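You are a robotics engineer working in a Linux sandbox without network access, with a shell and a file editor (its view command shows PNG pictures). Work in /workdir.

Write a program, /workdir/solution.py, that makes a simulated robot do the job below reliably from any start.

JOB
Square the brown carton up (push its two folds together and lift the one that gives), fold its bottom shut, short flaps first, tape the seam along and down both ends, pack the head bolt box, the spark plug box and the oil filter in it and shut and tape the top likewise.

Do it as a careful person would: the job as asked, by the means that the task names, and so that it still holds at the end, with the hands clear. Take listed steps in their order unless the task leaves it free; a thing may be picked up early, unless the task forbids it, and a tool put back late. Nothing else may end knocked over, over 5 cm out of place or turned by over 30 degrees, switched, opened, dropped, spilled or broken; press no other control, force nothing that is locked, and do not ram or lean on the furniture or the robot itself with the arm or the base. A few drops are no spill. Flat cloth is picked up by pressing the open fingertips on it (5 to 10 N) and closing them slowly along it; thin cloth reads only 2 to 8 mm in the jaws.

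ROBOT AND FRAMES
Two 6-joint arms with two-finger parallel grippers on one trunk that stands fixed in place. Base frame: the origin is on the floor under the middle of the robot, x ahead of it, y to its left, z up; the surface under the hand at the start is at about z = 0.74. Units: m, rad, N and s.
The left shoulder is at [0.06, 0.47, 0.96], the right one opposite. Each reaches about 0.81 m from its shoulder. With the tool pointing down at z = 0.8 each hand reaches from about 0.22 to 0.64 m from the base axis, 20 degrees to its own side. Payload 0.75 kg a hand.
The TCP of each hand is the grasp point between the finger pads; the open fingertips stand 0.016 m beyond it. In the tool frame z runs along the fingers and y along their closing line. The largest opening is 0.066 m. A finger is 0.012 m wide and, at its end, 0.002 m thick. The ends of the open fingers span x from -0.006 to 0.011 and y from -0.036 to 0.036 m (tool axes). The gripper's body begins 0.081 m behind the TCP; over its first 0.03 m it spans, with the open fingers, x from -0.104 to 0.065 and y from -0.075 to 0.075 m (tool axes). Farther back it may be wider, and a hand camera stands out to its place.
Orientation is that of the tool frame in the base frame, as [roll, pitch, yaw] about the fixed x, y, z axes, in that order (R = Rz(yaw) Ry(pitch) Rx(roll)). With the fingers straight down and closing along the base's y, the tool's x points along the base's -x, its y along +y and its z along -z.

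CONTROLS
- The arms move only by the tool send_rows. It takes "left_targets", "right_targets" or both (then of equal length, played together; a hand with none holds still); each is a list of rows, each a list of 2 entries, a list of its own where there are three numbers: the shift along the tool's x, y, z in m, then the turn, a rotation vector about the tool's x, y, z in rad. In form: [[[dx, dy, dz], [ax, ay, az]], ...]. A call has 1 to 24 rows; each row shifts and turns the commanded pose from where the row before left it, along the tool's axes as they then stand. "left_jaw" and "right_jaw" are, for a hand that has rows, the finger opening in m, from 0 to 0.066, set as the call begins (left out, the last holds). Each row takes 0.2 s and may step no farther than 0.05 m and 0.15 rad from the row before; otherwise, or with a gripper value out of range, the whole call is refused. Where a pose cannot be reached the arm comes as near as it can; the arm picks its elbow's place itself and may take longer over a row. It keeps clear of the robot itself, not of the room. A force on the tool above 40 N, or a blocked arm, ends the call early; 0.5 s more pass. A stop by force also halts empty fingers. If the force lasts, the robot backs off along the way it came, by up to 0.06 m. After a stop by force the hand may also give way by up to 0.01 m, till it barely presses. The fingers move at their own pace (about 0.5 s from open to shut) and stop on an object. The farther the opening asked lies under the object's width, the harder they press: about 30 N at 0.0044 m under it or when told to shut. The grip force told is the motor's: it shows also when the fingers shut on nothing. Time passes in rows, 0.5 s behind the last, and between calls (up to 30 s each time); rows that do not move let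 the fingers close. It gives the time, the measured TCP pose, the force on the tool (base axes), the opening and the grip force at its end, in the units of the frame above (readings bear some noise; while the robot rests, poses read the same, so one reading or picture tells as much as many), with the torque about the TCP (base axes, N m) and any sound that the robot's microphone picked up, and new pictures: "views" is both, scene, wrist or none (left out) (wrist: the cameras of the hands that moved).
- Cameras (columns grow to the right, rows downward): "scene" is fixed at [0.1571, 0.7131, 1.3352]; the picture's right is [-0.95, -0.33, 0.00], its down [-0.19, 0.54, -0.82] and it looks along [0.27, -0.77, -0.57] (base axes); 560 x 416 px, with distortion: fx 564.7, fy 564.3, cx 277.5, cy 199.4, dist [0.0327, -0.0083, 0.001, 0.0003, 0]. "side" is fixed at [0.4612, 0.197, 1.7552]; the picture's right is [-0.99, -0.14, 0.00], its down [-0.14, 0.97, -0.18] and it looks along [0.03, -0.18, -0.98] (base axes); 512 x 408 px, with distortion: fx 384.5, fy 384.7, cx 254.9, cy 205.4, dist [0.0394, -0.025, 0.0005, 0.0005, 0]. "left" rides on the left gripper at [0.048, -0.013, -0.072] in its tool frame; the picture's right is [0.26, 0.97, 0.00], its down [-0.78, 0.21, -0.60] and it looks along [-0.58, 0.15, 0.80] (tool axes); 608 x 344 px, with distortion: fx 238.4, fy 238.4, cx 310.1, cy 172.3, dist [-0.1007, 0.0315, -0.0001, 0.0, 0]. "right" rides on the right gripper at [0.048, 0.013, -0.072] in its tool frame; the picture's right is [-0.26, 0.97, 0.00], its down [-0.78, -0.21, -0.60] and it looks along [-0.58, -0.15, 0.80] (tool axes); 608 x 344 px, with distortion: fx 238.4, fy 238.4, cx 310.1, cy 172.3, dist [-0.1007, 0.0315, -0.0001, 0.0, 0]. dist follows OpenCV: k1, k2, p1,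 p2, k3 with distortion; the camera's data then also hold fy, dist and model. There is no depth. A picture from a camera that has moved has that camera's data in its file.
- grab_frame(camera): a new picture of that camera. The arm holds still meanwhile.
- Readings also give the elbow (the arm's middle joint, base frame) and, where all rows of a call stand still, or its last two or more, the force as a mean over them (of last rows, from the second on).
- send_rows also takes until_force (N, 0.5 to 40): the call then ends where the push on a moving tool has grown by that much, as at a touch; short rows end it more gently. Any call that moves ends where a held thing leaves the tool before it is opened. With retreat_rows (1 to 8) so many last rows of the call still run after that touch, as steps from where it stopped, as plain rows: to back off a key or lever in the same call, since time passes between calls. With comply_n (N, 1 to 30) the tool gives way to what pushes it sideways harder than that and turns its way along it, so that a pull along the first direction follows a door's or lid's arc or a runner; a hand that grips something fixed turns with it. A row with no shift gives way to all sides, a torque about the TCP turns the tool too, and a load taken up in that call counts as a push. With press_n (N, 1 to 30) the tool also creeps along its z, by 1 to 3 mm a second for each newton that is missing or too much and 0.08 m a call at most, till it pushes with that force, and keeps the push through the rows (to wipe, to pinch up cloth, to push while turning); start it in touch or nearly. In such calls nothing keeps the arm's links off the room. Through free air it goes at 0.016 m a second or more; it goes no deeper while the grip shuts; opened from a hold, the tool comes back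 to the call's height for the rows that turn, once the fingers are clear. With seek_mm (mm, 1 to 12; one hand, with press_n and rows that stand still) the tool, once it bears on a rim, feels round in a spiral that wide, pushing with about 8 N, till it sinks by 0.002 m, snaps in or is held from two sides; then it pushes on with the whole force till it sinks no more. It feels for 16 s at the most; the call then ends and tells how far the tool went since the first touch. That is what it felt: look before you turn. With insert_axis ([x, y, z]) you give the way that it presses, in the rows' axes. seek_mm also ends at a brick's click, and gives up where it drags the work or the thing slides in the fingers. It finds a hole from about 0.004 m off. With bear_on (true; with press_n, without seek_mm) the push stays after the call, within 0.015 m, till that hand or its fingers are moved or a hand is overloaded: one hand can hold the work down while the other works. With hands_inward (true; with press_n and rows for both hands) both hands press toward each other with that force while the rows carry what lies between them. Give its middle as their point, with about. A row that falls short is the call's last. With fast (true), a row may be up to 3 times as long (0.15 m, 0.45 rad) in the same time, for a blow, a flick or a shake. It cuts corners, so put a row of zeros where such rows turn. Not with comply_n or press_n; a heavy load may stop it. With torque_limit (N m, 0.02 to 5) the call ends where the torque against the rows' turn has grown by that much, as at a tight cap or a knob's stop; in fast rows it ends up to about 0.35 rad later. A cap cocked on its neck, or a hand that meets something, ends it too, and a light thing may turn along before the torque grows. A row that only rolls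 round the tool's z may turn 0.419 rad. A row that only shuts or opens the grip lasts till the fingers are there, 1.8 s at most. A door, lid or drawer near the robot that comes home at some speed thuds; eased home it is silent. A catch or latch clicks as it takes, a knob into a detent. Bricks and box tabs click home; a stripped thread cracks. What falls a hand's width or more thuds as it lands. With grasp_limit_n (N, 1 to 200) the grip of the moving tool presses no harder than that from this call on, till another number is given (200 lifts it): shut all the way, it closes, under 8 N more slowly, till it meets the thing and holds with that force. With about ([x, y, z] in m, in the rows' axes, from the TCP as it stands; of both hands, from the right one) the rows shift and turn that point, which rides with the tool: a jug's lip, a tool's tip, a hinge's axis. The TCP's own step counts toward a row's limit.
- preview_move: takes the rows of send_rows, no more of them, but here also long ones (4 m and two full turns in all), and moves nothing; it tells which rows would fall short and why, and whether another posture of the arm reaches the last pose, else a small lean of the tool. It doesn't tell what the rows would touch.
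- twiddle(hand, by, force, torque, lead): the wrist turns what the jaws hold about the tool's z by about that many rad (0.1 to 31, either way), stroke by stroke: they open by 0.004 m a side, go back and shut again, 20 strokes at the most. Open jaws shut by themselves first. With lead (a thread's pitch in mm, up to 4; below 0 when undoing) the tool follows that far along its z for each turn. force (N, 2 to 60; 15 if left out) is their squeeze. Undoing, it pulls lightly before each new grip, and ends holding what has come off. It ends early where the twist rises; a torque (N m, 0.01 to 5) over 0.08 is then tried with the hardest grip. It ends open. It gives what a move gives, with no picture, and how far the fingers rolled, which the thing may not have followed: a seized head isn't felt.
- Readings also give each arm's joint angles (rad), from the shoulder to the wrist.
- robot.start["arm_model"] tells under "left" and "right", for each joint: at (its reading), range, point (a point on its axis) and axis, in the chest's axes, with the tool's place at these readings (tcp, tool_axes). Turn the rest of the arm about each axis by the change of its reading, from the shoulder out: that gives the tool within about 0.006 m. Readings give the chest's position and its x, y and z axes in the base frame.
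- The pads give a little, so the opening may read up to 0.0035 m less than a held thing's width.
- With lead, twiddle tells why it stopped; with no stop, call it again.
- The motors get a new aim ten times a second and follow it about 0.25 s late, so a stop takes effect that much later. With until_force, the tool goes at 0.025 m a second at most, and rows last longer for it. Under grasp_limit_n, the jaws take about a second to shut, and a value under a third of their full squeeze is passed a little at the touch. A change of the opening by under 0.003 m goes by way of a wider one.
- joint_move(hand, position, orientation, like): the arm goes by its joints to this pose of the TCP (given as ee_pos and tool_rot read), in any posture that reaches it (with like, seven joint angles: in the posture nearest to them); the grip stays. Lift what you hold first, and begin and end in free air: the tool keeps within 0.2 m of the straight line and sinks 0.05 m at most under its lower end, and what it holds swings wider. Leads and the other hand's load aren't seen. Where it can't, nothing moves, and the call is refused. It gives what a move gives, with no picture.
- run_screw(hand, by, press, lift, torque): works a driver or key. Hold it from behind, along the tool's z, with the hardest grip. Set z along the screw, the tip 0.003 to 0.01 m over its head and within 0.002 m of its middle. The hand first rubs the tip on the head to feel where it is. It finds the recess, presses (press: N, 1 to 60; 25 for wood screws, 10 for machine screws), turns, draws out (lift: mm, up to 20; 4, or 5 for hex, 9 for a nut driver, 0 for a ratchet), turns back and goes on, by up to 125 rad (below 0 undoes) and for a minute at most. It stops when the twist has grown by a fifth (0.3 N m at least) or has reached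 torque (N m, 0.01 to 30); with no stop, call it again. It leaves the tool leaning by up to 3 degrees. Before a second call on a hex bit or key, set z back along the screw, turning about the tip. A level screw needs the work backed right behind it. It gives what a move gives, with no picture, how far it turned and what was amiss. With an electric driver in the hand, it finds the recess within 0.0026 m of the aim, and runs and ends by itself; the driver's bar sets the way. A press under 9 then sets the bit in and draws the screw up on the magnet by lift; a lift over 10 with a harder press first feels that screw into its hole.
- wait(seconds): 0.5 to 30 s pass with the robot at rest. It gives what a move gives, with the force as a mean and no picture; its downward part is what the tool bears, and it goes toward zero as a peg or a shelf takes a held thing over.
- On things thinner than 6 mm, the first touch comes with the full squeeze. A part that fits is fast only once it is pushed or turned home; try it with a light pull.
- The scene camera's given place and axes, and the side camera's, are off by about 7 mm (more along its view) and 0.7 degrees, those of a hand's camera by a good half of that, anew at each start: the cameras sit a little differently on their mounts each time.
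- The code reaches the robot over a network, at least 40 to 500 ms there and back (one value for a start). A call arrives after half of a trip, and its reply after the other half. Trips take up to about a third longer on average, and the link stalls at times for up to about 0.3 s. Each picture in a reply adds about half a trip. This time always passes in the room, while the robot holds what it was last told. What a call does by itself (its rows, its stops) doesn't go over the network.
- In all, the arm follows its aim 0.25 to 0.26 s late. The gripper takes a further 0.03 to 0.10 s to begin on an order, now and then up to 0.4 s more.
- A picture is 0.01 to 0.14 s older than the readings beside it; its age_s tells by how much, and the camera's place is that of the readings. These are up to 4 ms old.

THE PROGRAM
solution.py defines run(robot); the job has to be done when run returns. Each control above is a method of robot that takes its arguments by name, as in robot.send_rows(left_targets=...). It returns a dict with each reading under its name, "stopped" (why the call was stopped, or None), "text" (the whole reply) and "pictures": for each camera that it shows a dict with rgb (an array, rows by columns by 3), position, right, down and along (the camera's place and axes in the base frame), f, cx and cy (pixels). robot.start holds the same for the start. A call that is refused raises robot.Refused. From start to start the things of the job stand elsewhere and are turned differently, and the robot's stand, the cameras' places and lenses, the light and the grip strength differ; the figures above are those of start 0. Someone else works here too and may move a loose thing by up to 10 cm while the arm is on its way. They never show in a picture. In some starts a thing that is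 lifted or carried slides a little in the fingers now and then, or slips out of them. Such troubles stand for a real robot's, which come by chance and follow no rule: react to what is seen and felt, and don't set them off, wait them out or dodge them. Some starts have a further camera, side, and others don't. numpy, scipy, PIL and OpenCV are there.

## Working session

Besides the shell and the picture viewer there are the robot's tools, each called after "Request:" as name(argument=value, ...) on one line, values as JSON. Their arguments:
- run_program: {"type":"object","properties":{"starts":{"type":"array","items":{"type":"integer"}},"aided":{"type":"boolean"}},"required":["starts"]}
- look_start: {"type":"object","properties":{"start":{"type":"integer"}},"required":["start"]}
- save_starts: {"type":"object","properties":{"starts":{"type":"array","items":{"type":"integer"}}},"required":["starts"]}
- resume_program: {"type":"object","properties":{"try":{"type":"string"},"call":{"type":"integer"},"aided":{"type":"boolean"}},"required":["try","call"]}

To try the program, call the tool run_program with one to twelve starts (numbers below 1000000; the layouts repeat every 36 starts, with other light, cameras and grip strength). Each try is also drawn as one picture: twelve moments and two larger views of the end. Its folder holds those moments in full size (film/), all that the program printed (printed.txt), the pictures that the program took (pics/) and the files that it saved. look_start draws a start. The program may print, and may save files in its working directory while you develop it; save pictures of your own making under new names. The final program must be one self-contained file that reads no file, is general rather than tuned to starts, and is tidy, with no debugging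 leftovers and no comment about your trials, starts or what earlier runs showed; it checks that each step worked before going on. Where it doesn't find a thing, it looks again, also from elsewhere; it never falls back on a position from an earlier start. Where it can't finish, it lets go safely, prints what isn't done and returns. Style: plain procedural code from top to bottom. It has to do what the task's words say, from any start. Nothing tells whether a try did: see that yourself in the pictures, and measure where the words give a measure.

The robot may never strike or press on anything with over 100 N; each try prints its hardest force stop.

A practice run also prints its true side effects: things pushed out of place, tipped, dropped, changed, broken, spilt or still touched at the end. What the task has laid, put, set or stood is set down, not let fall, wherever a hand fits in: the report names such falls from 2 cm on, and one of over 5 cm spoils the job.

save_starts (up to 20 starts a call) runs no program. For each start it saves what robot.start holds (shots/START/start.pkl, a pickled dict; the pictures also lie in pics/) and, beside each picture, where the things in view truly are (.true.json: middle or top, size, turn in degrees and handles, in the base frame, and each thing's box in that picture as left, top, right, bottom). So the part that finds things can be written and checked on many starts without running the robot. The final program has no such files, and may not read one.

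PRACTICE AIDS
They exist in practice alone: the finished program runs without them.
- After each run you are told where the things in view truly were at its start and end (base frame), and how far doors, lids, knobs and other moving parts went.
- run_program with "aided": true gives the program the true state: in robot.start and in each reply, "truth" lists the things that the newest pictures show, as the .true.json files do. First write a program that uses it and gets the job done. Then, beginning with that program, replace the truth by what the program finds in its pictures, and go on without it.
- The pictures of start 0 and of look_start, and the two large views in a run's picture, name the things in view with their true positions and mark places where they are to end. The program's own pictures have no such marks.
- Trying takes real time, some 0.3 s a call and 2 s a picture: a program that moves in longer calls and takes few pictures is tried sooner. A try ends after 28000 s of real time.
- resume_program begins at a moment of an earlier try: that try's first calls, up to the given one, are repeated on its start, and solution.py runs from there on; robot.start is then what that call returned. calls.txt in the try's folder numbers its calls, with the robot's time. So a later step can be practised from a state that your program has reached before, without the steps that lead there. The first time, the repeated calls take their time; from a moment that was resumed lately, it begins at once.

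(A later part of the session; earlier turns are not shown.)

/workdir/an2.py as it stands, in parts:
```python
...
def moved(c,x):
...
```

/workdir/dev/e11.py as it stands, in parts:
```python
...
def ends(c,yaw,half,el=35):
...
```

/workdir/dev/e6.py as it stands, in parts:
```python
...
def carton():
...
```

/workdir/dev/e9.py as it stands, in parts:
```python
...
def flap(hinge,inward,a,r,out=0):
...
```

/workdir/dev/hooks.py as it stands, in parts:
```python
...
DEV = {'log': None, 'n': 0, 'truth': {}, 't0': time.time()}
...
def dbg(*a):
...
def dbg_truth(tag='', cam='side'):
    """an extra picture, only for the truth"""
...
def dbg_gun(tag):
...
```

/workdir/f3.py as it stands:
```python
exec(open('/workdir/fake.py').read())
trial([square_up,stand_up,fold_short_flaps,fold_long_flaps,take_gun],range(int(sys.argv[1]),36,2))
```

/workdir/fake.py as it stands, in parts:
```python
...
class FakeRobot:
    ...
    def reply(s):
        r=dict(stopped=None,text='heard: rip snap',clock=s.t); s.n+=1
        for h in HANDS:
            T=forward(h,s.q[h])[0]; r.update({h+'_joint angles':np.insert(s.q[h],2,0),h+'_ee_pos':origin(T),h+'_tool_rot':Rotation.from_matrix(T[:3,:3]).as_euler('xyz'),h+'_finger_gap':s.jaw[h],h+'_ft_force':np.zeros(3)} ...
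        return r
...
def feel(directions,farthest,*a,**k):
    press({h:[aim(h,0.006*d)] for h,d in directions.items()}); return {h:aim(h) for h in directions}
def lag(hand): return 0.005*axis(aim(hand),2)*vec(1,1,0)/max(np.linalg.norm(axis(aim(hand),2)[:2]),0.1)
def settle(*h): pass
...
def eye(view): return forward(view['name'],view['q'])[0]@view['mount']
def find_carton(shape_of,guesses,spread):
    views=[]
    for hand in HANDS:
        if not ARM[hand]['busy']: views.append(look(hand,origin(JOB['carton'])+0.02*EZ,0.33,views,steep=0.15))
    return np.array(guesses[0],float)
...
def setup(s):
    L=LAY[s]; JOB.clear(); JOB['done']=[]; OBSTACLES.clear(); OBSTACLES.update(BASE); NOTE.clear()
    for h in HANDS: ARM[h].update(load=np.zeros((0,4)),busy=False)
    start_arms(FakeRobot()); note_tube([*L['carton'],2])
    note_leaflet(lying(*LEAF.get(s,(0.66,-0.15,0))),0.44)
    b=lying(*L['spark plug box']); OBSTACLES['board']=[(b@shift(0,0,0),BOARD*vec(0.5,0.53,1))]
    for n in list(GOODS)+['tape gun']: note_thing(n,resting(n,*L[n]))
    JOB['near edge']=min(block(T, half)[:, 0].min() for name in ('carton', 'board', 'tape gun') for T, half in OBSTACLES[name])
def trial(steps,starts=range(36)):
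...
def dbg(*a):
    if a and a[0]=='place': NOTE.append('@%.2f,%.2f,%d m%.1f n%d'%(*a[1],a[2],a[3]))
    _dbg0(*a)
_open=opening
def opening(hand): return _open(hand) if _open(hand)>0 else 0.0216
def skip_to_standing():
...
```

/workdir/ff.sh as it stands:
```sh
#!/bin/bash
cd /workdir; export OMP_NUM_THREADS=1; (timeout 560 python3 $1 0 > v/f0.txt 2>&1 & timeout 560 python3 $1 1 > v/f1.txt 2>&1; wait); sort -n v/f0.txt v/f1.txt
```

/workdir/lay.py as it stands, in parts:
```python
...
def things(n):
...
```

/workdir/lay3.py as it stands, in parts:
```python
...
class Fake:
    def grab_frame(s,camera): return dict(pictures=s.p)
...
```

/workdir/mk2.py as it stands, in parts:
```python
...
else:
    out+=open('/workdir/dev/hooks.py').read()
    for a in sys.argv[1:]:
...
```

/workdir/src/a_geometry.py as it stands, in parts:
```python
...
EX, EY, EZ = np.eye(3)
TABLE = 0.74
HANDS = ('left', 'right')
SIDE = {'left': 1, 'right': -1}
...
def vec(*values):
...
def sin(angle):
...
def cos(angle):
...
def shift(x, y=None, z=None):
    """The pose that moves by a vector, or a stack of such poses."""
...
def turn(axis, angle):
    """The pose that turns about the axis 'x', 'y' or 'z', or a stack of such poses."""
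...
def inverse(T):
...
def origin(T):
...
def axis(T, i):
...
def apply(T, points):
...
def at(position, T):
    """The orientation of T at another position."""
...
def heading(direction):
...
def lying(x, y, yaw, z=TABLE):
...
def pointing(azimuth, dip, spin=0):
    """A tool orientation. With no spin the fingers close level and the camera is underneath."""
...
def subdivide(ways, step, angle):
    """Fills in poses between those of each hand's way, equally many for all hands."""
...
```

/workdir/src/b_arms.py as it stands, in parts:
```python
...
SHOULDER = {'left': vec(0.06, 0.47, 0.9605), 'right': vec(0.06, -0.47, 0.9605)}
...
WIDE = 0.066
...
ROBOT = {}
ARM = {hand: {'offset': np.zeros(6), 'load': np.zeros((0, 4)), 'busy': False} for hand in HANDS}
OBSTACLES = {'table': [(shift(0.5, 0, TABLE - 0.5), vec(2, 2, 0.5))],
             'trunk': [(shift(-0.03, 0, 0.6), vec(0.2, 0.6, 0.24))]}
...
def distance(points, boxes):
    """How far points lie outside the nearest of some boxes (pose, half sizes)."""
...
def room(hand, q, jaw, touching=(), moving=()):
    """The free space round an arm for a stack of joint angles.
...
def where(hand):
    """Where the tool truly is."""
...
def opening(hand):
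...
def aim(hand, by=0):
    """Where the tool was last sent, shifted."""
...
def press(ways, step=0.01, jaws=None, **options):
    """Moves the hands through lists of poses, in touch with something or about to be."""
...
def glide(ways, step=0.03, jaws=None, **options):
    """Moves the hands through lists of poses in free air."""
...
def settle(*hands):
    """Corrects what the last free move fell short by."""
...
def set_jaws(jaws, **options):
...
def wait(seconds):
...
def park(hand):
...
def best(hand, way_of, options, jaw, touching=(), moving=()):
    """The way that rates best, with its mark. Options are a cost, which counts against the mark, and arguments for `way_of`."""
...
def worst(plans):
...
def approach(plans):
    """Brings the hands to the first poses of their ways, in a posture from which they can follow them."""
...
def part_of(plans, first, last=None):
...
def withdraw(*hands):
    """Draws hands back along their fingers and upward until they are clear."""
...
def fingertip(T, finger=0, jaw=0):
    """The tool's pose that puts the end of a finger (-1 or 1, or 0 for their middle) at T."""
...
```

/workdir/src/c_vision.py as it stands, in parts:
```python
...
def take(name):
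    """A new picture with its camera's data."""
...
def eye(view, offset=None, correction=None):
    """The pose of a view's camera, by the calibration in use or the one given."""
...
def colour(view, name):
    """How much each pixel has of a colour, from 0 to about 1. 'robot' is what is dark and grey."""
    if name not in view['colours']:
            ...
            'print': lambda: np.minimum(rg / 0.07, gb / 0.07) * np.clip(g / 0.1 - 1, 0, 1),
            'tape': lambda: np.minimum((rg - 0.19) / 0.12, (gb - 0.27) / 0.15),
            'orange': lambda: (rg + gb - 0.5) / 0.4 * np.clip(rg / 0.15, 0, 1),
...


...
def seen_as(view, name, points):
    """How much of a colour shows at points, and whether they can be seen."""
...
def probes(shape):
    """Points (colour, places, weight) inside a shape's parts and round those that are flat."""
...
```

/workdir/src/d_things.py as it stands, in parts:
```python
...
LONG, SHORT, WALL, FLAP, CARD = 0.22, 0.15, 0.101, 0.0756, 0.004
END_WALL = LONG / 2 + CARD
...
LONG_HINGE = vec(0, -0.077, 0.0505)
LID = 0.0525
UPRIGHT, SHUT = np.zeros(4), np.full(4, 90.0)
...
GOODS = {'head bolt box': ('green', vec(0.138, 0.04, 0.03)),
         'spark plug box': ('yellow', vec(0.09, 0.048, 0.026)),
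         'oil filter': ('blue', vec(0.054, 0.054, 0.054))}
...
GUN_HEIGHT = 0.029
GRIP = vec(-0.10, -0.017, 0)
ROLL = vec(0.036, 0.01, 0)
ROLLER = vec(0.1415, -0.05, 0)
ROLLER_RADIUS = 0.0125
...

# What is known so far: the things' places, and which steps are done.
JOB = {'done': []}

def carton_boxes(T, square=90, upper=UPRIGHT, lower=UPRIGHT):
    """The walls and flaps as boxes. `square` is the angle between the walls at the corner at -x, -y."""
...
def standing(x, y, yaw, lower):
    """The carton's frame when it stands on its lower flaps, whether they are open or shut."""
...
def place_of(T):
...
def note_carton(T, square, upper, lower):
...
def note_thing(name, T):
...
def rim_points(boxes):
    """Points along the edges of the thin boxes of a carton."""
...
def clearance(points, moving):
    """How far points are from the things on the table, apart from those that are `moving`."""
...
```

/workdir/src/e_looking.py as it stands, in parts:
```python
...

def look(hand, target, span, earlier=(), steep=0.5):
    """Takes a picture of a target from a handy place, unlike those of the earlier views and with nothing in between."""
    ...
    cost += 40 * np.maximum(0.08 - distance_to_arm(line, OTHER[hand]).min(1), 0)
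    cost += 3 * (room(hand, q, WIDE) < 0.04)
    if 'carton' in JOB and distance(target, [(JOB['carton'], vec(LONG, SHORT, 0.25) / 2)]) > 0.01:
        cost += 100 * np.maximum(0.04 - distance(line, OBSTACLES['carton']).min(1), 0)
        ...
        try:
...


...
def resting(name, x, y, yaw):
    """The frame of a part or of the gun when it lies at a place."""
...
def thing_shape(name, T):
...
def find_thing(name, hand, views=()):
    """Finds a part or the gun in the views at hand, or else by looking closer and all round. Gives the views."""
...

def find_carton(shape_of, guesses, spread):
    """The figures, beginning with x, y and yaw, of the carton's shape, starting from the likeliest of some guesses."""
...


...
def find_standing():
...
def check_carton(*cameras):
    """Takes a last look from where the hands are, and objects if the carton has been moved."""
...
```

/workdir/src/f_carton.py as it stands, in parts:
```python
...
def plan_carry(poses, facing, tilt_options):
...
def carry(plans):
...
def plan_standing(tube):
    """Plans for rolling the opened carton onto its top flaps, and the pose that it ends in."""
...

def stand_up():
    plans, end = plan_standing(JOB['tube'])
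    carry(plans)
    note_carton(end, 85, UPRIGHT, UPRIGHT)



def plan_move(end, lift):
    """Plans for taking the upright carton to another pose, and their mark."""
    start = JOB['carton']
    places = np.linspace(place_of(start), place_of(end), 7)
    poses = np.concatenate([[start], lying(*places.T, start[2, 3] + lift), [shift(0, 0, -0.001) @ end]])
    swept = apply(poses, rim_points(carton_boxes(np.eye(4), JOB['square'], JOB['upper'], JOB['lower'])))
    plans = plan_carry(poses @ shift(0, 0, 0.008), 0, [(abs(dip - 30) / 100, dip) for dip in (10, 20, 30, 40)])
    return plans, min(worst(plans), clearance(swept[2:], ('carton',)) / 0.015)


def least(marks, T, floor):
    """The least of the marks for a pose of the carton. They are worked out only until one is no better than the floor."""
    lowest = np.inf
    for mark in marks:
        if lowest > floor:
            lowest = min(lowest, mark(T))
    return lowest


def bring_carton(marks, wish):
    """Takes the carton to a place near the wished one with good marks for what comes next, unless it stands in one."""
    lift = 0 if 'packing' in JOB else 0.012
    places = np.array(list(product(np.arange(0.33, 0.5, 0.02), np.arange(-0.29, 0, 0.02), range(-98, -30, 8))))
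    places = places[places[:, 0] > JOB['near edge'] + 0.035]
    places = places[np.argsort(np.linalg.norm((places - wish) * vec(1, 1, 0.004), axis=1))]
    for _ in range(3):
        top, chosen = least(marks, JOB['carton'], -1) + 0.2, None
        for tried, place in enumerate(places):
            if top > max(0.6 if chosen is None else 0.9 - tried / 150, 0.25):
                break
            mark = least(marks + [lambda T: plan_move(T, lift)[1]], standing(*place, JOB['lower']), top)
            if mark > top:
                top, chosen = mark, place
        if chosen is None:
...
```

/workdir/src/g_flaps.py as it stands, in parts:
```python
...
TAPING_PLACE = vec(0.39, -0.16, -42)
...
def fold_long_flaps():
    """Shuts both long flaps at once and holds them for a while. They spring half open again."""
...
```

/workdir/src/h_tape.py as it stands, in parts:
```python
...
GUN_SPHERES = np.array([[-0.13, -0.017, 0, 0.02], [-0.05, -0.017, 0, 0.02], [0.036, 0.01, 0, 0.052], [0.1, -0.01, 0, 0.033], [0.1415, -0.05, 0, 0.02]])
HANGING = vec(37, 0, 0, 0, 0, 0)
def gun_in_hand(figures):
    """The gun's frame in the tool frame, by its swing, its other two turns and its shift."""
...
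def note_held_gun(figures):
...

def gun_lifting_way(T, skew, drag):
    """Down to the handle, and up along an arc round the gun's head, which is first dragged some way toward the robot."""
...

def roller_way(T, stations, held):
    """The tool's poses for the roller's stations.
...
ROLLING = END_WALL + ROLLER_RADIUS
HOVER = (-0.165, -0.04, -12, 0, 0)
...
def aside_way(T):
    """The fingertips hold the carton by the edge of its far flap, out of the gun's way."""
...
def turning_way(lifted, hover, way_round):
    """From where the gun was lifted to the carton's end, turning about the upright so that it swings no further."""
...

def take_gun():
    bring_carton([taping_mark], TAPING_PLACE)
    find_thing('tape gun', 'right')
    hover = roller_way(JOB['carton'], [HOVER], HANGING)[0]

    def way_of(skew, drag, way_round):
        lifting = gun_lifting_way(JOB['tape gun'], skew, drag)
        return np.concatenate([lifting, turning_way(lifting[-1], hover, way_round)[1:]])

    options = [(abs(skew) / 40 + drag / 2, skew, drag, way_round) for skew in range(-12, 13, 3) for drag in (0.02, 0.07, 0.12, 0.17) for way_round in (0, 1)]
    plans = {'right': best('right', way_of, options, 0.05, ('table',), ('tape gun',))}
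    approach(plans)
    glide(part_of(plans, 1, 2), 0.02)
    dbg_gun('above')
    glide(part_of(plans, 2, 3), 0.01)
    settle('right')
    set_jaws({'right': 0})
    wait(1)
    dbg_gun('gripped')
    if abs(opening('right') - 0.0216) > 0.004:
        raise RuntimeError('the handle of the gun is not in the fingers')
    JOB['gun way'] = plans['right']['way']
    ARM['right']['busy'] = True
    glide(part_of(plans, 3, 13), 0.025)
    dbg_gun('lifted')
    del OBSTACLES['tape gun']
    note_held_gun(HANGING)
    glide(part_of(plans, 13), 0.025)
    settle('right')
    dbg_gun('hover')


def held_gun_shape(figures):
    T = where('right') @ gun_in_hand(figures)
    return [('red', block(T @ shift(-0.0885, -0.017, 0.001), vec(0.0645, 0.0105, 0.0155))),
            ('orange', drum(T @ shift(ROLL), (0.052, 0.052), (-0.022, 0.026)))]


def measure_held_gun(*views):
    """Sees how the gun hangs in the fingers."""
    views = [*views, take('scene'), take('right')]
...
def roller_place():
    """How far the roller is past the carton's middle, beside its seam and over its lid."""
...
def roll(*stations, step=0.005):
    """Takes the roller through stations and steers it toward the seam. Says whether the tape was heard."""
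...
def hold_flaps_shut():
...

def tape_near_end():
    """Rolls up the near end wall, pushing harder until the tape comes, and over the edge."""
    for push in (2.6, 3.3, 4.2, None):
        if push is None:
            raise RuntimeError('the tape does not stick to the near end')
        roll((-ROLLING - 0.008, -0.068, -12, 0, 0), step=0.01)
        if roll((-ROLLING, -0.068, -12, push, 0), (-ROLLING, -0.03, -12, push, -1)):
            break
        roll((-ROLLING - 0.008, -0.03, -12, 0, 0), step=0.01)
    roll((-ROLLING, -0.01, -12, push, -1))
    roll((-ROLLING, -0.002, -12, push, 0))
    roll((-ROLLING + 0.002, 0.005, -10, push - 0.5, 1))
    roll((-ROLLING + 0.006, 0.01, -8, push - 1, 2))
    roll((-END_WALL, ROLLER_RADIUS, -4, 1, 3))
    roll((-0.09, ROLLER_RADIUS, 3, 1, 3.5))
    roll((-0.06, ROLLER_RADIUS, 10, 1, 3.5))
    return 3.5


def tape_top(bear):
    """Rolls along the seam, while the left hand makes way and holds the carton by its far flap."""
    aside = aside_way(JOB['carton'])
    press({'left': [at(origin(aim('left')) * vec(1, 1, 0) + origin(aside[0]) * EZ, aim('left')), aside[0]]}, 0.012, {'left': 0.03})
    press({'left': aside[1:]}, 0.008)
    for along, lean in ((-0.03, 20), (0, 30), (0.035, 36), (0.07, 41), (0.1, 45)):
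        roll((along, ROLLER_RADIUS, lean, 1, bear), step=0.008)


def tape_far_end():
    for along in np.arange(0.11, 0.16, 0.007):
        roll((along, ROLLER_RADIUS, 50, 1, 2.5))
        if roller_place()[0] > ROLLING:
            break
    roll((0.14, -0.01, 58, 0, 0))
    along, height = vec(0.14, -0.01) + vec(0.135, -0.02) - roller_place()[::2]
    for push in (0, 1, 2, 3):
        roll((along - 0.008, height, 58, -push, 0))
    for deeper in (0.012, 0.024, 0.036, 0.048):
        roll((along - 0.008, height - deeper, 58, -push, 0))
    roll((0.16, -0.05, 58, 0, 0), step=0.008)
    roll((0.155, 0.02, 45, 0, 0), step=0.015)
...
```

View /workdir/v/a.png

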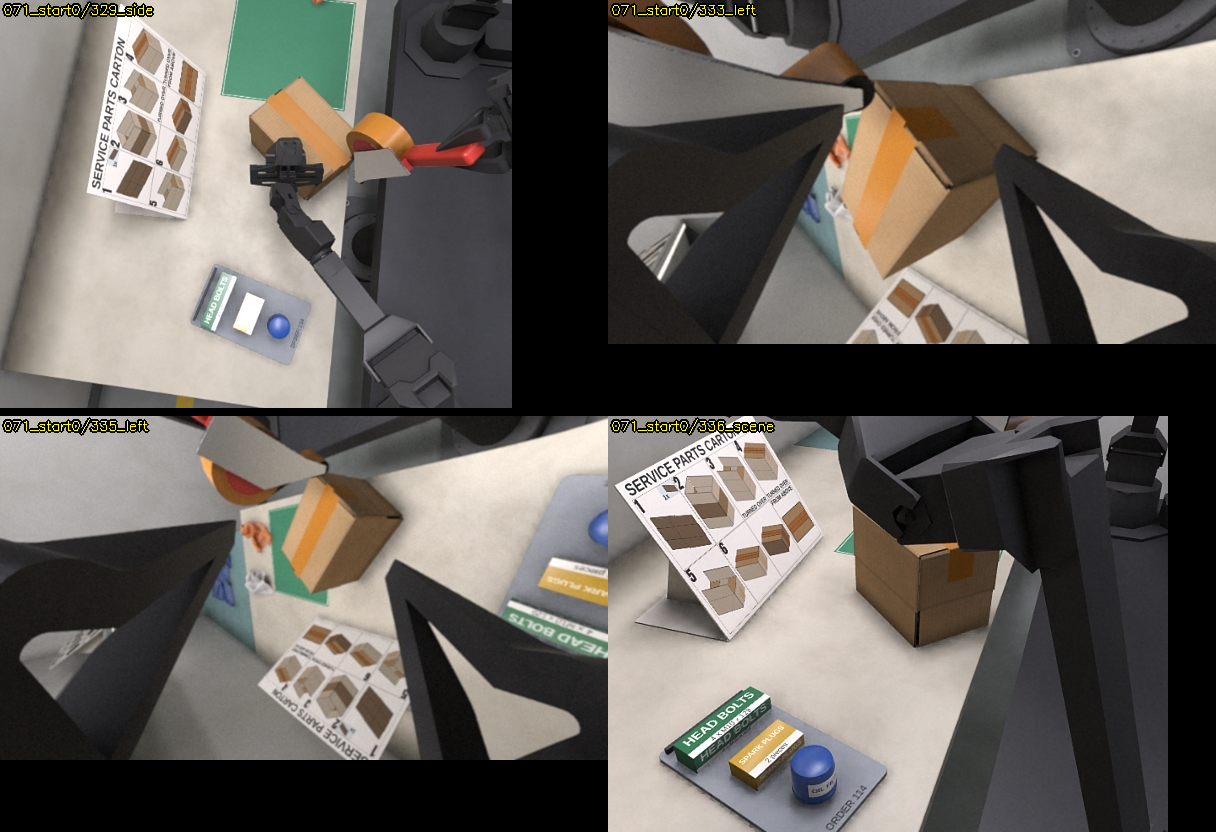

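```bash
cd /workdir
python3 - <<'E'
p='/workdir/src/h_tape.py'; s=open(p).read()
# gun ways
a=s.index('def gun_lifting_way'); b=s.index('def roller_way')
s=s[:a]+'''def gun_tilting_way(T, skew, drag, hanging):
    """Down to the handle, and up along an arc round the gun's head, which is first dragged some way toward the robot."""
    tilts = np.r_[0, 0, np.arange(0, 64, 7), 63]
    head = vec(0.154, GRIP[1], -GUN_HEIGHT)
    grips = origin(shift(head - np.outer(drag * np.minimum(tilts / 30, 1), EX)) @ turn('y', tilts) @ shift(GRIP - head))
    above = 0.01 + np.r_[0.1, 0.045, np.zeros(10), 0.04]
    return T @ shift(grips + np.outer(above, EZ)) @ turn('y', (hanging - 27) * tilts / 63) @ pointing(skew, 90, 180)


'''+s[b:]
a=s.index('def take_gun'); b=s.index('def held_gun_shape')
s=s[:a]+'''def take_gun():
    """Picks the gun up and brings it to the carton's near end."""
    last_seen = JOB['tape gun']
    views = find_thing('tape gun', 'right')
    if 'gun home' not in JOB or np.linalg.norm(origin(JOB['tape gun']) - origin(last_seen)) > 0.03:
        JOB['gun home'] = JOB['tape gun']
    hover = roller_way(JOB['carton'], [HOVER], HANGING)[0]

    def way_of(skew, drag, way_round):
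        lifting = gun_tilting_way(JOB['tape gun'], skew, drag, HANGING[0])
        return np.concatenate([lifting, turning_way(lifting[-1], hover, way_round)[1:]])

    options = [(abs(skew) / 30 + drag, skew, drag, way_round) for skew in range(-12, 13, 3) for drag in (0.02, 0.07, 0.12, 0.17) for way_round in (0, 1)]
    plans = {'right': best('right', way_of, options, 0.05, ('table',), ('tape gun',))}
    approach(plans)
    check_thing('tape gun', 'right', views)
    glide(part_of(plans, 1, 2), 0.02)
    glide(part_of(plans, 2, 3), 0.01)
    settle('right')
    set_jaws({'right': 0})
    wait(1)
    dbg_gun('gripped')
    if abs(opening('right') - 0.0216) > 0.004:
        raise RuntimeError('the handle of the gun is not in the fingers')
    del OBSTACLES['tape gun']
    note_held_gun(HANGING)
    ARM['right']['busy'] = True
    glide(part_of(plans, 3, 13), 0.025)
    glide(part_of(plans, 13), 0.025)
    settle('right')
    dbg_gun('hover')


def put_gun_back():
    """Sets the gun's head down where it lay, and lowers the handle in an arc."""
    measure_held_gun()
    along, _, height = roller_place()
    if along > -0.15:
        glide({'right': roller_way(JOB['carton'], [(along, max(height, 0.07), 15 + 100 * along, 0, 0), (HOVER[0], 0.07, HOVER[2], 0, 0)], JOB['held'])}, 0.02)

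    def way_of(skew, way_round):
        lifting = gun_tilting_way(JOB['gun home'] @ turn('z', skew), 0, -0.015, JOB['held'][0])
        return np.concatenate([lifting, turning_way(lifting[-1], aim('right'), way_round)[1:]])[::-1]

    options = [(abs(skew) / 30 + 20 * max(0.06 - clearance(apply(JOB['gun home'] @ turn('z', skew), GUN_SPHERES[:, :3]), ()), 0), skew, way_round)
               for skew in range(-18, 19, 3) for way_round in (0, 1)]
    plan = best('right', way_of, options, 0.05, ('table',))
    dbg('lowering', plan['mark'], plan['choice'])
    glide({'right': plan['way'][:-12]}, 0.025)
    measure_held_gun()
    way = way_of(*plan['choice'])
    glide({'right': way[-13:-12]}, 0.01)
    press({'right': way[-12:-2]}, 0.012)
    settle('right')
    dbg_gun('down')
    set_jaws({'right': 0.05})
    ARM['right'].update(busy=False, load=np.zeros((0, 4)))
    note_thing('tape gun', JOB['gun home'] @ turn('z', plan['choice'][0]))
    glide({'right': way[-2:]}, 0.02)
    find_thing('tape gun', 'right')
    dbg('gun left', place_of(inverse(JOB['gun home']) @ JOB['tape gun']))


'''+s[b:]
a=s.index('def tape_near_end')
s=s[:a]+'''def tape_near_end():
    """Rolls up the near end wall, pushing harder until the tape comes, and over the edge."""
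    lean = HOVER[2]
    for push in (2.6, 3.3, 4.2, None):
        if push is None:
            raise RuntimeError('the tape does not stick to the near end')
        roll((-ROLLING - 0.008, -0.068, lean, 0, 0), step=0.01)
        if roll((-ROLLING, -0.068, lean, push, 0), (-ROLLING, -0.03, lean, push, -1)):
            break
        roll((-ROLLING - 0.008, -0.03, lean, 0, 0), step=0.01)
    roll((-ROLLING, -0.01, lean, push, -1), (-ROLLING, -0.002, lean, push, 0))
    roll((-ROLLING + 0.002, 0.007, -10, 2, 0), (-ROLLING + 0.007, ROLLER_RADIUS, -8, 1.5, 0), step=0.003)
    roll((-END_WALL, ROLLER_RADIUS, -5, 1.3, 0.5), (-0.107, ROLLER_RADIUS, -3, 1, 2), step=0.003)
    roll((-0.095, ROLLER_RADIUS, 0, 0.8, 3.5), (-0.06, ROLLER_RADIUS, 10, 0.3, 3.5))


def tape_top():
    """Rolls along the seam, while the left hand makes way and holds the carton by its far flap."""
    aside = aside_way(JOB['carton'])
    press({'left': [at(origin(aim('left')) * vec(1, 1, 0) + origin(aside[0]) * EZ, aim('left')), aside[0]]}, 0.012, {'left': 0.03})
    press({'left': aside[1:]}, 0.008)
    heard = [roll((along, ROLLER_RADIUS, lean, push, 3.5), step=0.007) for along, lean, push in ((-0.02, 23, 0.3), (0.02, 33, 1), (0.06, 40, 1), (0.1, 45, 1))]
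    if not any(heard):
        raise RuntimeError('the tape does not stick to the seam')


def tape_far_end():
    """Rolls off the far edge, comes back against the wall just under it, rolls down, and tears the tape off."""
    roll((0.113, ROLLER_RADIUS, 50, 1, 2.5))
    roll((0.142, 0.004, 58, 0, 0))
    measure_held_gun()
    roll((0.138, -0.02, 58, 0, 0))
    settle('right')
    dbg_gun('settled')
    roll((ROLLING, -0.02, 58, 0, 0), (ROLLING, -0.02, 58, -2.8, 0))
    roll((ROLLING, -0.045, 58, -2.8, 0.5))
    roll((ROLLING, -0.072, 58, -2.8, 0.5))
    roll((0.155, -0.06, 58, 0, 0), step=0.008)
    for height in (0.08, 0.11, 0.14):
        if roll((0.16, height - 0.07, 45, 0, 0), (0.14, height, 25, 0, 0), step=0.015):
            return


def lay_tape():
    gun = where('right') @ gun_in_hand(JOB['held'])
    measure_held_gun(look('left', apply(gun, ROLL), 0.3, steep=0.1))
    JOB['steer'] = 0
    glide({'right': roller_way(JOB['carton'], [HOVER], JOB['held'])}, 0.01)
    settle('right')
    hold_flaps_shut()
    tape_near_end()
    tape_top()
    tape_far_end()
    lifted = aside_way(JOB['carton'])[0]
    glide({'left': [lifted, shift(0.06 * (EZ - axis(lifted, 2))) @ lifted]}, 0.012)
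    ARM['left']['busy'] = False
    note_carton(JOB['carton'], JOB['square'], SHUT, JOB['lower'])


def tape_is_on():
    """Looks whether the tape lies along the whole seam and down both ends."""
    for hand in HANDS:
        end = JOB['carton'] @ turn('z', 90 - 90 * SIDE[hand]) @ shift(-END_WALL, 0, LID)
        strip = np.array([(0, 0, -down) for down in np.arange(0.014, 0.04, 0.005)] + [(along, 0, 0) for along in np.arange(0.014, 0.12, 0.008)])
        views = []
        while len(views) < 3:
            views.append(look(hand, origin(end), 0.27, views, steep=0, toward=axis(end, 0)))
            values, visible = np.moveaxis([seen_as(views[-1], 'tape', apply(end, strip + vec(0, across, 0))) for across in (-0.05, -0.01, 0.01, 0.05)], 1, 0)
            taped = values[1:3].max(0) - values[[0, 3]].mean(0) > 0.12
            dbg('TAPE', hand, np.round(values[1:3].max(0) - values[[0, 3]].mean(0), 2), values[[0, 3]].mean(), visible.min())
            if (~taped).sum() < 2:
                break
        else:
            return False
    return True


def tape_seam():
    for _ in range(2):
        if JOB['upper'][2:].min() < 40:
            fold_long_flaps()
        bring_carton([taping_mark], TAPING_PLACE)
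        take_gun()
        lay_tape()
        put_gun_back()
        find_standing()
        if tape_is_on():
            return
    if JOB['upper'][2:].min() < 80:
        raise RuntimeError('the tape does not hold the flaps')
'''
open(p,'w').write(s)

p='/workdir/src/e_looking.py'; s=open(p).read()
s=s.replace('''def look(hand, target, span, earlier=(), steep=0.5):''','''def look(hand, target, span, earlier=(), steep=0.5, toward=0 * EZ):''')
s=s.replace('''    cost += 3 * (room(hand, q, WIDE) < 0.04)
''','''    cost += 3 * (room(hand, q, WIDE) < 0.04) - 20 * np.minimum(sight @ toward, 0.5)
''')
s=s.replace('''def find_carton(shape_of''','''def check_thing(name, hand, views):
    """Takes a last look from where the hand is, and objects if a part or the gun has been moved."""
    points = probes(thing_shape(name, JOB[name]))
    for view in (take(hand), take('scene')):
        value, visible = seen_as(view, *points[0][:2])
        dbg('LAST LOOK', name, view['name'], (value * visible).sum() / max(visible.sum(), 1), visible.mean())
        if visible.mean() > 0.3 and (value * visible).sum() > 0.45 * visible.sum():
            return
    raise RuntimeError('the %s has been moved' % name)


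def find_carton(shape_of''')
open(p,'w').write(s)

p='/workdir/src/c_vision.py'; s=open(p).read()
s=s.replace("""'tape': lambda: np.minimum((rg - 0.19) / 0.12, (gb - 0.27) / 0.15),""","""'tape': lambda: (rg + gb) / 2,""")
open(p,'w').write(s)

p='/workdir/src/f_carton.py'; s=open(p).read()
a=s.index('def stand_up')
s=s[:a]+'''def stand_up():
    plans, end = plan_standing(JOB['tube'])
    carry(plans)
    note_carton(end, 85, UPRIGHT, UPRIGHT)
    withdraw(*HANDS)
    find_standing()


def plan_move(end):
    """Plans for taking the upright carton to another pose, and their mark. With parts in it, it slides."""
    start = JOB['carton']
    places = np.linspace(place_of(start), place_of(end), 7)
    poses = np.concatenate([[start], lying(*places.T, start[2, 3] + 0.012 * (not JOB['packed'])), [shift(0, 0, -0.001) @ end]])
    swept = apply(poses, rim_points(carton_boxes(np.eye(4), JOB['square'], JOB['upper'], JOB['lower'])))
    plans = plan_carry(poses @ shift(0, 0, 0.008), 0, [(abs(dip - 30) / 100, dip) for dip in (10, 20, 30, 40)])
    return plans, min(worst(plans), clearance(swept[2:], ('carton',)) / 0.015)


def choose_place(marks, wish, lower, top=-1):
    """The carton's pose near a wished place whose least mark is good and above `top`, or None."""
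    places = np.array(list(product(np.arange(0.33, 0.5, 0.02), np.arange(-0.29, 0.02, 0.02), range(-114, -30, 8))))
    places = places[places[:, 0] > JOB['near edge'] + 0.035]
    chosen = None
    for tried, place in enumerate(places[np.argsort(np.linalg.norm((places - wish) * vec(1, 1, 0.004), axis=1))]):
        if top > max(0.6 if chosen is None else 0.9 - tried / 150, 0.25):
            break
        T, mark = standing(*place, lower), np.inf
        for mark_of in marks:
            if mark > top:
                mark = min(mark, mark_of(T))
        if mark > top:
            top, chosen = mark, T
    dbg('place', None if chosen is None else place_of(chosen), top, tried)
    return chosen


def bring_carton(marks, wish):
    """Takes the carton to a place with good marks for what comes next, unless it stands in one."""
    for _ in range(3):
        end = choose_place(marks + [lambda T: plan_move(T)[1]], wish, JOB['lower'], max(min(mark(JOB['carton']) for mark in marks), -1) + 0.2)
        if end is None:
            return
        carry(plan_move(end)[0])
        note_carton(end, JOB['square'], JOB['upper'], JOB['lower'])
        withdraw(*HANDS)
        find_standing()


def plan_turning_over(end):
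    """Plans for lifting the carton, rolling it over in the air and setting it down on its bottom, and their mark."""
    start = JOB['carton']
    places = np.linspace(place_of(start), place_of(end), 4)[[0, 1, 2] + [3] * 13]
    tilts = cos(np.r_[np.zeros(4), np.linspace(0, 180, 13), 180, 180])
    options = [(abs(first - 30) / 300 + abs(last - 34) / 300, tilts * np.where(tilts > 0, first, last)) for first in (15, 30, 40) for last in (25, 34, 40)]
    top = (None, -np.inf)
    for way_round in (1, -1):
        rolls = turn('x', way_round * np.r_[np.zeros(4), np.linspace(0, 180, 13), 180, 180])
        poses = np.concatenate([[start], lying(*places.T, TABLE + 0.168), [shift(0, 0, 0.012) @ end, shift(0, 0, -0.001) @ end]]) @ rolls
        swept = apply(poses, rim_points(carton_boxes(np.eye(4), JOB['square'], JOB['upper'], JOB['lower'])))
        plans = plan_carry(poses @ shift(0, 0, -0.005), 0, options)
        top = max(top, (plans, min(worst(plans), clearance(swept[2:], ('carton',)) / 0.015)), key=lambda option: option[1])
    return top


def turn_over():
    end = choose_place([lambda T: worst(plan_spreading(T)), lambda T: plan_turning_over(T)[1]], vec(0.39, -0.09, -82), SHUT)
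    if end is None:
        raise RuntimeError('there is no room to turn the carton over')
    carry(plan_turning_over(end)[0])
    note_carton(end, 180 - JOB['square'], UPRIGHT, SHUT)
    withdraw(*HANDS)
    find_standing()


'''
open(p,'w').write(s)

p='/workdir/src/d_things.py'; s=open(p).read()
s=s.replace("""# What is known so far: the things' places, and which steps are done.
JOB = {'done': []}""","""# What is known so far about the things.
JOB = {'packed': []}""")
open(p,'w').write(s)

p='/workdir/src/g_flaps.py'; s=open(p).read()
s+='''

def spreading_way(hand, T, slant, dip, spin):
    """The shut fingers push a long flap outward from the inside, until it points below its hinge."""
    angles = np.r_[0, 0, np.linspace(0, -114, 13)]
    R = pointing(np.interp(-angles, (0, 90), (slant, slant - 30)), dip, spin)
    tips = turn('x', angles) @ shift(0, -0.008 - np.r_[0.016, 0.016, np.zeros(13)], 0.055)
    return fingertip(T @ turn('z', 90 - 90 * SIDE[hand]) @ shift(LONG_HINGE * vec(1, -1, 1) + origin(tips) + np.outer(np.r_[0.07, np.zeros(14)], EZ)) @ R)


def plan_spreading(T):
    options = [(abs(slant - 20) / 150 + abs(dip - 60) / 100, slant, dip, SPREADING_SPIN) for slant in (20, 10, 30) for dip in (60, 52, 68)]
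    return {hand: best(hand, lambda *choice: spreading_way(hand, T, *choice), options, 0, (), ('carton',)) for hand in HANDS}


SPREADING_SPIN = -90


def spread_long_flaps():
    """Bends both long top flaps outward at once, to make room for a hand in the carton."""
    for _ in range(3):
        if JOB['upper'][2:].max() < -48:
            return
        bring_carton([lambda T: worst(plan_spreading(T))], vec(0.39, -0.09, -82))
        plans = plan_spreading(JOB['carton'])
        approach(plans)
        check_carton(*HANDS)
        glide(part_of(plans, 1, 2), 0.015)
        press(part_of(plans, 2, 8), 0.01)
        dbg_truth('spreading')
        press(part_of(plans, 8), 0.01)
        settle(*HANDS)
        dbg_truth('spread')
        wait(20)
        glide({hand: [*way[-2:6:-1], shift(0.07 * EZ) @ way[7]] for hand, way in part_of(plans, 0).items()}, 0.015)
        note_carton(JOB['carton'], JOB['square'], [*JOB['upper'][:2], -65, -65], JOB['lower'])
        withdraw(*HANDS)
        find_standing()
'''
open(p,'w').write(s)
E
cat > src/i_packing.py <<'E'


# ---------------------------------------------------------------- packing
#
# Only the right hand reaches down into the carton, so the left hand first hands over what lies beyond its reach.

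# Where each part goes on the carton's floor (x, y, yaw), clear of the short flaps' sweep, and how far the hand leans there.
BERTHS = {'head bolt box': (0.042, 0, 90, 0), 'spark plug box': (-0.033, -0.042, 180, 18), 'oil filter': (-0.018, 0.03, 90, 0)}


def grip_on(name, turned=0, pitch=0):
    """The tool's pose in a part's frame: it holds the upper half, across the width."""
    return fingertip(shift(0, 0, GOODS[name][1][2] - (0.026 if name == 'oil filter' else 0.02)) @ pointing(turned, 90 - pitch))


def jaw_for(name):
    return min(GOODS[name][1][1] + 0.018, WIDE)


def carrying_way(start, end, turning, height):
    """Down to the tool's pose `start`, up, across while turning about the upright, down to `end` and up again."""
    level = subdivide({'right': [start, turn('z', -turning) @ end]}, np.inf, np.inf)['right'][[0, 0, 0, 1, 1, 1]]
    places = np.linspace(origin(start), origin(end), 6) * vec(1, 1, 0) + height * EZ
    across = at(places, turn('z', np.linspace(0, turning, 6)) @ level)
    return np.concatenate([shift(0, 0, vec(0.09, 0.04, 0, 0.03)) @ start, across, shift(0, 0, vec(0.015, 0, 0.04)) @ end, across[-1:]])


def berth(name, T):
    x, y, yaw, lean = BERTHS[name]
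    return T @ shift(x, y, 2 * CARD - LID + GOODS[name][1][1] / 2 * abs(sin(lean))) @ turn('z', yaw) @ turn('x', lean)


def plan_packing(name, place, T):
    """The right hand's plan for taking a part from a place into the carton at T."""
    def way_of(turned, way_round):
        start, end = resting(name, *place) @ grip_on(name, turned), berth(name, T) @ grip_on(name, 180 * (BERTHS[name][3] == 0))
        turning = (heading(axis(end, 1)) - heading(axis(start, 1))) % 360 - 360 * way_round
        return carrying_way(start, end, turning, T[2, 3] + LID + FLAP + 0.025 + start[2, 3] - resting(name, *place)[2, 3])

    turns = range(0, 360, 30 if name == 'oil filter' else 180)
    return best('right', way_of, [(0, turned, way_round) for turned in turns for way_round in (0, 1)], jaw_for(name), ('table', 'board'), (name, 'carton'))
E
python3 - <<'E'
exec(open('/workdir/off2.py').read())
R=pointing(0,60,-90); print('x axis (camera side) for spin -90:',axis(R,0))
E
```

```text
x axis (camera side) for spin -90: [-0. -1. -0.]
```

```bash
cd /workdir; python3 - <<'E'
p='/workdir/src/g_flaps.py'; s=open(p).read()
s=s.replace("slant, dip, SPREADING_SPIN)","slant, dip)").replace("\n\nSPREADING_SPIN = -90\n","").replace("def spreading_way(hand, T, slant, dip, spin):","def spreading_way(hand, T, slant, dip):").replace("(slant, slant - 30)), dip, spin)","(slant, slant - 30)), dip, -90)")
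open(p,'w').write(s)
E
cat > src/i_packing.py <<'E'


# ---------------------------------------------------------------- packing
#
# Only the right hand reaches down into the carton, so the left hand first brings within its reach what lies beyond.

# Where each part goes on the carton's floor (x, y, yaw), clear of the short flaps' sweep, and how far the hand leans there.
BERTHS = {'head bolt box': (0.044, 0, 90, -16), 'spark plug box': (-0.029, -0.041, 0, -18), 'oil filter': (-0.012, 0.03, 90, 0)}
PACKING_PLACE = vec(0.41, -0.21, -90)


def grip_on(name, turned, pitch=0):
    """The tool's pose in a part's frame, with the fingers across its width."""
    return fingertip(shift(0, 0, GOODS[name][1][2] * (0.35 if name == 'oil filter' else 0.25)) @ pointing(turned, 90 - pitch))


def jaw_for(name):
    return min(GOODS[name][1][1] + 0.018, WIDE)


def carrying_way(start, end, way_round, height):
    """Down to the tool's pose `start`, up, across while turning about the upright, down to `end` and up again."""
    turning = (heading(axis(end, 1)) - heading(axis(start, 1))) % 360 - 360 * way_round
    places = np.linspace(origin(start), origin(end), 7) * vec(1, 1, 0) + height * EZ
    across = at(places, turn('z', np.linspace(0, turning, 7)) @ np.array([start] * 4 + [turn('z', -turning) @ end] * 3))
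    return np.concatenate([shift(0, 0, vec(0.09, 0.045, 0, 0.02)) @ start, across, shift(0, 0, vec(0.012, 0, 0.03)) @ end, across[-1:]])


def berth(name, T):
    x, y, yaw, lean = BERTHS[name]
    return T @ shift(x, y, 2 * CARD - LID + GOODS[name][1][1] / 2 * abs(sin(lean))) @ turn('z', yaw) @ turn('x', lean)


def turns_for(name):
    return range(0, 360, 45 if name == 'oil filter' else 180)


def plan_packing(name, place, T):
    """The right hand's plan for taking a part from a place into the carton at T."""
    def way_of(turned, facing, way_round):
        over_the_rim = T[2, 3] + LID + FLAP + 0.02 + grip_on(name, 0)[2, 3]
        return carrying_way(resting(name, *place) @ grip_on(name, turned), berth(name, T) @ grip_on(name, facing), way_round, over_the_rim)

    options = [(0.55, *choice) for choice in product(turns_for(name), (0, 180), (0, 1))]
    return best('right', way_of, options, jaw_for(name), ('table', 'board', 'carton'), (name,))


def plan_bringing(name, place):
    """The left hand's plan for taking a part to another place on the table."""
    def way_of(turned, pitch, way_round):
        start, end = [T @ grip_on(name, turned, pitch) for T in (JOB[name], resting(name, *place))]
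        return carrying_way(start, end, way_round, max(start[2, 3], end[2, 3]) + 0.075)

    options = [(abs(pitch) / 200, turned, pitch, way_round) for turned in turns_for(name) for pitch in (0, 20, -20, 38, -38) for way_round in (0, 1)]
    return best('left', way_of, options, jaw_for(name), ('table', 'board'), (name,))


def plan_handing_over(name, T):
    """A mark for getting a part into the carton at T, and the place to which it first has to be brought, if any."""
    top, chosen = plan_packing(name, place_of(JOB[name]), T)['mark'] * 1.3, None
    places = np.array(list(product(np.arange(JOB['near edge'] + 0.035, 0.46, 0.02), T[1, 3] + np.arange(0.15, 0.3, 0.015), range(0, 360, 45))))
    feet = apply(lying(*places.T), np.array(list(product(np.linspace(-1, 1, 5), (-1, 1), (0,)))) * GOODS[name][1] / 2)
    from_board = distance(feet - 0.005 * EZ, [(board, half + EZ) for board, half in OBSTACLES['board']])
    others = [box for other in OBSTACLES if other not in (name, 'table', 'board') for box in OBSTACLES[other]]
    places = places[((from_board.min(1) > 0.008) | (from_board.max(1) < -0.008)) & (distance(feet + 0.015 * EZ, others).min(1) > 0.025)
                    & (feet[..., 0].min(1) > JOB['near edge'] - 0.015)]
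    places = places[np.linalg.norm(places[:, :2] - SHOULDER['right'][:2], axis=1) < 0.565]
    costs = np.linalg.norm(places[:, :2] - vec(0.33, T[1, 3] + 0.22), axis=1) + 0.03 * np.abs(sin(places[:, 2] - heading(axis(T, 1))))
    for tried, place in enumerate(places[np.argsort(costs)][:120]):
        if top > 0.38 - tried / 600:
            break
        mark = plan_packing(name, place, T)['mark']
        mark = min(mark, plan_bringing(name, place)['mark']) if mark > top else mark
        if mark > top:
            top, chosen = mark, place
    return top, chosen


def packing_mark(T):
    """How well the parts can be got into the carton if it stands at T."""
    standing_now = OBSTACLES['carton']
    OBSTACLES['carton'] = carton_boxes(T, JOB['square'], JOB['upper'], JOB['lower'])
    mark = 1
    for name in GOODS:
        if name not in JOB['packed'] and mark > 0:
            mark = min(mark, 2.5 * plan_handing_over(name, T)[0])
    OBSTACLES['carton'] = standing_now
    return mark


def move_part(name, hand, plan):
    """Picks a part up, carries it, and lets go of it once it is felt to rest on something."""
    way = plan['way']
    approach({hand: plan})
    glide({hand: way[1:2]}, 0.02)
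    settle(hand)
    check_thing(name, hand)
    glide({hand: way[2:3]}, 0.01)
    settle(hand)
    set_jaws({hand: 0})
    wait(0.5)
    dbg_part(name, hand, 'gripped')
    width = opening(hand)
    if abs(width + 0.002 - GOODS[name][1][1]) > 0.006:
        raise RuntimeError('the %s is not in the fingers' % name)
    ARM[hand].update(busy=True, load=np.array([[0, 0, 0.008, 0.02]]))
    glide({hand: way[3:11]}, 0.02)
    settle(hand)
    dbg_part(name, hand, 'carried')
    glide({hand: [shift(0.05 * EZ) @ way[12]]}, 0.015)
    settle(hand)
    press({hand: way[11:12]}, 0.008)
    if opening(hand) < width - 0.01:
        raise RuntimeError('the %s has slipped out of the fingers' % name)
    met = feel({hand: -EZ}, 0.03, 0.003, 0.002)
    dbg_part(name, hand, 'down %s' % [round(1000 * (T[2, 3] - way[12][2, 3])) for T in met.values()])
    set_jaws({hand: width + 0.011})
    ARM[hand].update(busy=False, load=np.zeros((0, 4)))
    glide({hand: way[13:]}, 0.012)
    dbg_part(name, hand, 'left')


def pack(name):
    for _ in range(4):
        find_thing(name, 'right' if JOB[name][1, 3] < 0.06 else 'left')
        mark, place = plan_handing_over(name, JOB['carton'])
        dbg('handing', mark, place)
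        if mark < 0.05:
            bring_carton([packing_mark], PACKING_PLACE)
        elif place is None:
            move_part(name, 'right', plan_packing(name, place_of(JOB[name]), JOB['carton']))
            note_thing(name, resting(name, *place_of(berth(name, JOB['carton']))))
            JOB['packed'].append(name)
            del OBSTACLES[name]
            return
        else:
            move_part(name, 'left', plan_bringing(name, place))
            note_thing(name, resting(name, *place))
            park('left')
    raise RuntimeError('the %s cannot be brought within reach' % name)


def make_ready_for_packing():
    spread_long_flaps()
    bring_carton([packing_mark], PACKING_PLACE)
E
python3 - <<'E'
p='/workdir/src/e_looking.py'; s=open(p).read()
s=s.replace("def check_thing(name, hand, views):","def check_thing(name, hand):")
open(p,'w').write(s)
p='/workdir/src/h_tape.py'; s=open(p).read()
s=s.replace("check_thing('tape gun', 'right', views)","check_thing('tape gun', 'right')").replace("    views = find_thing('tape gun', 'right')","    find_thing('tape gun', 'right')")
open(p,'w').write(s)
p='/workdir/dev/hooks.py'; s=open(p).read()
s+='''def dbg_part(name, hand, tag):
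    r = ROBOT['robot'].grab_frame(camera=hand); g = DEV['fresh'].get(name)
    if not g: dbg('PART', name, tag, 'unseen'); return
    c = vec(*g['centre']) + JOB.get('gauge', 0)
    dbg('PART', name[:5], hand, tag, g['centre'], g['yaw'], g.get('tilt'), 'in tool', np.round(apply(inverse(where(hand)), c) * 1000), 'in carton', np.round(apply(inverse(JOB['carton']), c) * 1000), 'gap', opening(hand) * 1000)
'''
open(p,'w').write(s)
p='/workdir/fake.py'; s=open(p).read()
s=s.replace("JOB['done']=[]","JOB['packed']=[]")
s=s.replace("""    if a and a[0]=='place': NOTE.append('@%.2f,%.2f,%d m%.1f n%d'%(*a[1],a[2],a[3]))""","""    if a and a[0]=='place' and a[1] is not None: NOTE.append('@%.2f,%.2f,%d m%.1f n%d'%(*a[1],a[2],a[3]))
    if a and a[0]=='handing' and a[2] is not None: NOTE.append('>%.2f,%.2f,%d'%tuple(a[2]))
    if a and a[0]=='lowering': NOTE.append('low%.1f,%d'%(a[1],a[2][0]))""")
s=s.replace("def opening(hand): return _open(hand) if _open(hand)>0 else 0.0216","""WIDTH=[0.0216]
def opening(hand): return _open(hand) if _open(hand)>0 else WIDTH[0]
def check_thing(name,hand): WIDTH[0]=0.0216 if name=='tape gun' else GOODS[name][1][1]-0.002
def dbg_part(*a): pass
def measure_held_gun(*a): pass
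def tape_is_on(): return True
def pinched_angle(hand): return 160
def at_taping_place(upper=SHUT,lower=UPRIGHT):
    x=max(0.39,JOB['near edge']+0.04); note_carton(standing(x,-0.15-(x-0.39),-42,lower),90,upper,lower)""")
s=s.replace("text='heard: rip snap'","text='\\nheard: rip snap\\n'")
s=s.replace("""def find_carton(shape_of,guesses,spread):""","""def roller_place(): return apply(inverse(JOB['carton']) @ where('right') @ gun_in_hand(JOB['held']), ROLLER) * vec(-1, 0, 1) - LID * EZ
def find_carton(shape_of,guesses,spread):""")
s=s.replace("def lag(hand): return 0.005*","def lag(hand): return 0.004*")
open(p,'w').write(s)
E
cat > f4.py <<'E'
exec(open('/workdir/fake.py').read())
trial([lambda:at_taping_place(vec(95,95,53,53)),tape_seam,turn_over,spread_long_flaps],range(int(sys.argv[1]),36,2))
E
./ff.sh f4.py | cut -c1-190
```

```text
 0 | | 1.0 0.8 FAIL the right arm cannot follow its way   sim 102 cpu 1
 1 | | 1.0 0.8 FAIL the right arm cannot follow its way   sim 102 cpu 1
 2 | | 0.5 0.8 FAIL the right arm cannot follow its way   sim 100 cpu 1
 3 | | 0.4 0.8 FAIL the right arm cannot follow its way   sim 100 cpu 1
 4 | | 0.7 0.8 FAIL the right arm cannot follow its way   sim 101 cpu 1
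 5 | | 0.6 0.8 FAIL the right arm cannot follow its way   sim 103 cpu 1
 6 | | 1.0 0.8 FAIL the right arm cannot follow its way   sim 103 cpu 0
 7 | | 0.9 0.8 FAIL the right arm cannot follow its way   sim 102 cpu 1
 8 | | 0.7 0.8 FAIL the right arm cannot follow its way   sim 102 cpu 1
 9 | | 0.6 0.8 FAIL the right arm cannot follow its way   sim 100 cpu 0
10 | | 1.0 0.8 FAIL the right arm cannot follow its way   sim 102 cpu 0
11 | | 1.0 0.8 FAIL the right arm cannot follow its way   sim 101 cpu 0
12 | | 1.0 0.8 FAIL the right arm cannot follow its way   sim 100 cpu 0
13 | | 0.6 0.8 FAIL the right arm cannot follow its way   sim 100 cpu 1
14 | | 1.0 0.8 FAIL the right arm cannot follow its way   sim 101 cpu 1
15 | | 1.0 0.8 FAIL the right arm cannot follow its way   sim 102 cpu 1
16 | | 1.0 0.8 FAIL the right arm cannot follow its way   sim 101 cpu 1
17 | | 1.0 0.8 FAIL the right arm cannot follow its way   sim 102 cpu 0
18 | | 1.0 0.8 FAIL the right arm cannot follow its way   sim 102 cpu 1
19 | | 1.0 0.8 FAIL the right arm cannot follow its way   sim 102 cpu 0
20 | | 1.0 0.8 FAIL the right arm cannot follow its way   sim 100 cpu 0
21 | | 0.9 0.8 FAIL the right arm cannot follow its way   sim 103 cpu 0
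22 | | 1.0 0.8 FAIL the right arm cannot follow its way   sim 101 cpu 0
23 | | 0.7 0.8 FAIL the right arm cannot follow its way   sim 104 cpu 1
24 | | 0.7 0.8 FAIL the right arm cannot follow its way   sim 100 cpu 1
25 | | 1.0 0.8 FAIL the right arm cannot follow its way   sim 103 cpu 0
26 | | 1.0 0.8 FAIL the right arm cannot follow its way   sim 101 cpu 1
27 | | 0.7 0.8 FAIL the right arm cannot follow its way   sim 100 cpu 1
28 | | 0.5 0.8 FAIL the right arm cannot follow its way   sim 101 cpu 1
29 | | 0.6 0.8 FAIL the right arm cannot follow its way   sim 101 cpu 1
30 | | 1.0 0.8 FAIL the right arm cannot follow its way   sim 100 cpu 1
31 | | 1.0 0.8 FAIL the right arm cannot follow its way   sim 102 cpu 0
32 | | 1.0 0.8 FAIL the right arm cannot follow its way   sim 102 cpu 0
33 | | 0.7 0.8 FAIL the right arm cannot follow its way   sim 100 cpu 1
34 | | 1.0 0.8 FAIL the right arm cannot follow its way   sim 101 cpu 1
35 | | 0.4 0.8 FAIL the right arm cannot follow its way   sim 98 cpu 1
```

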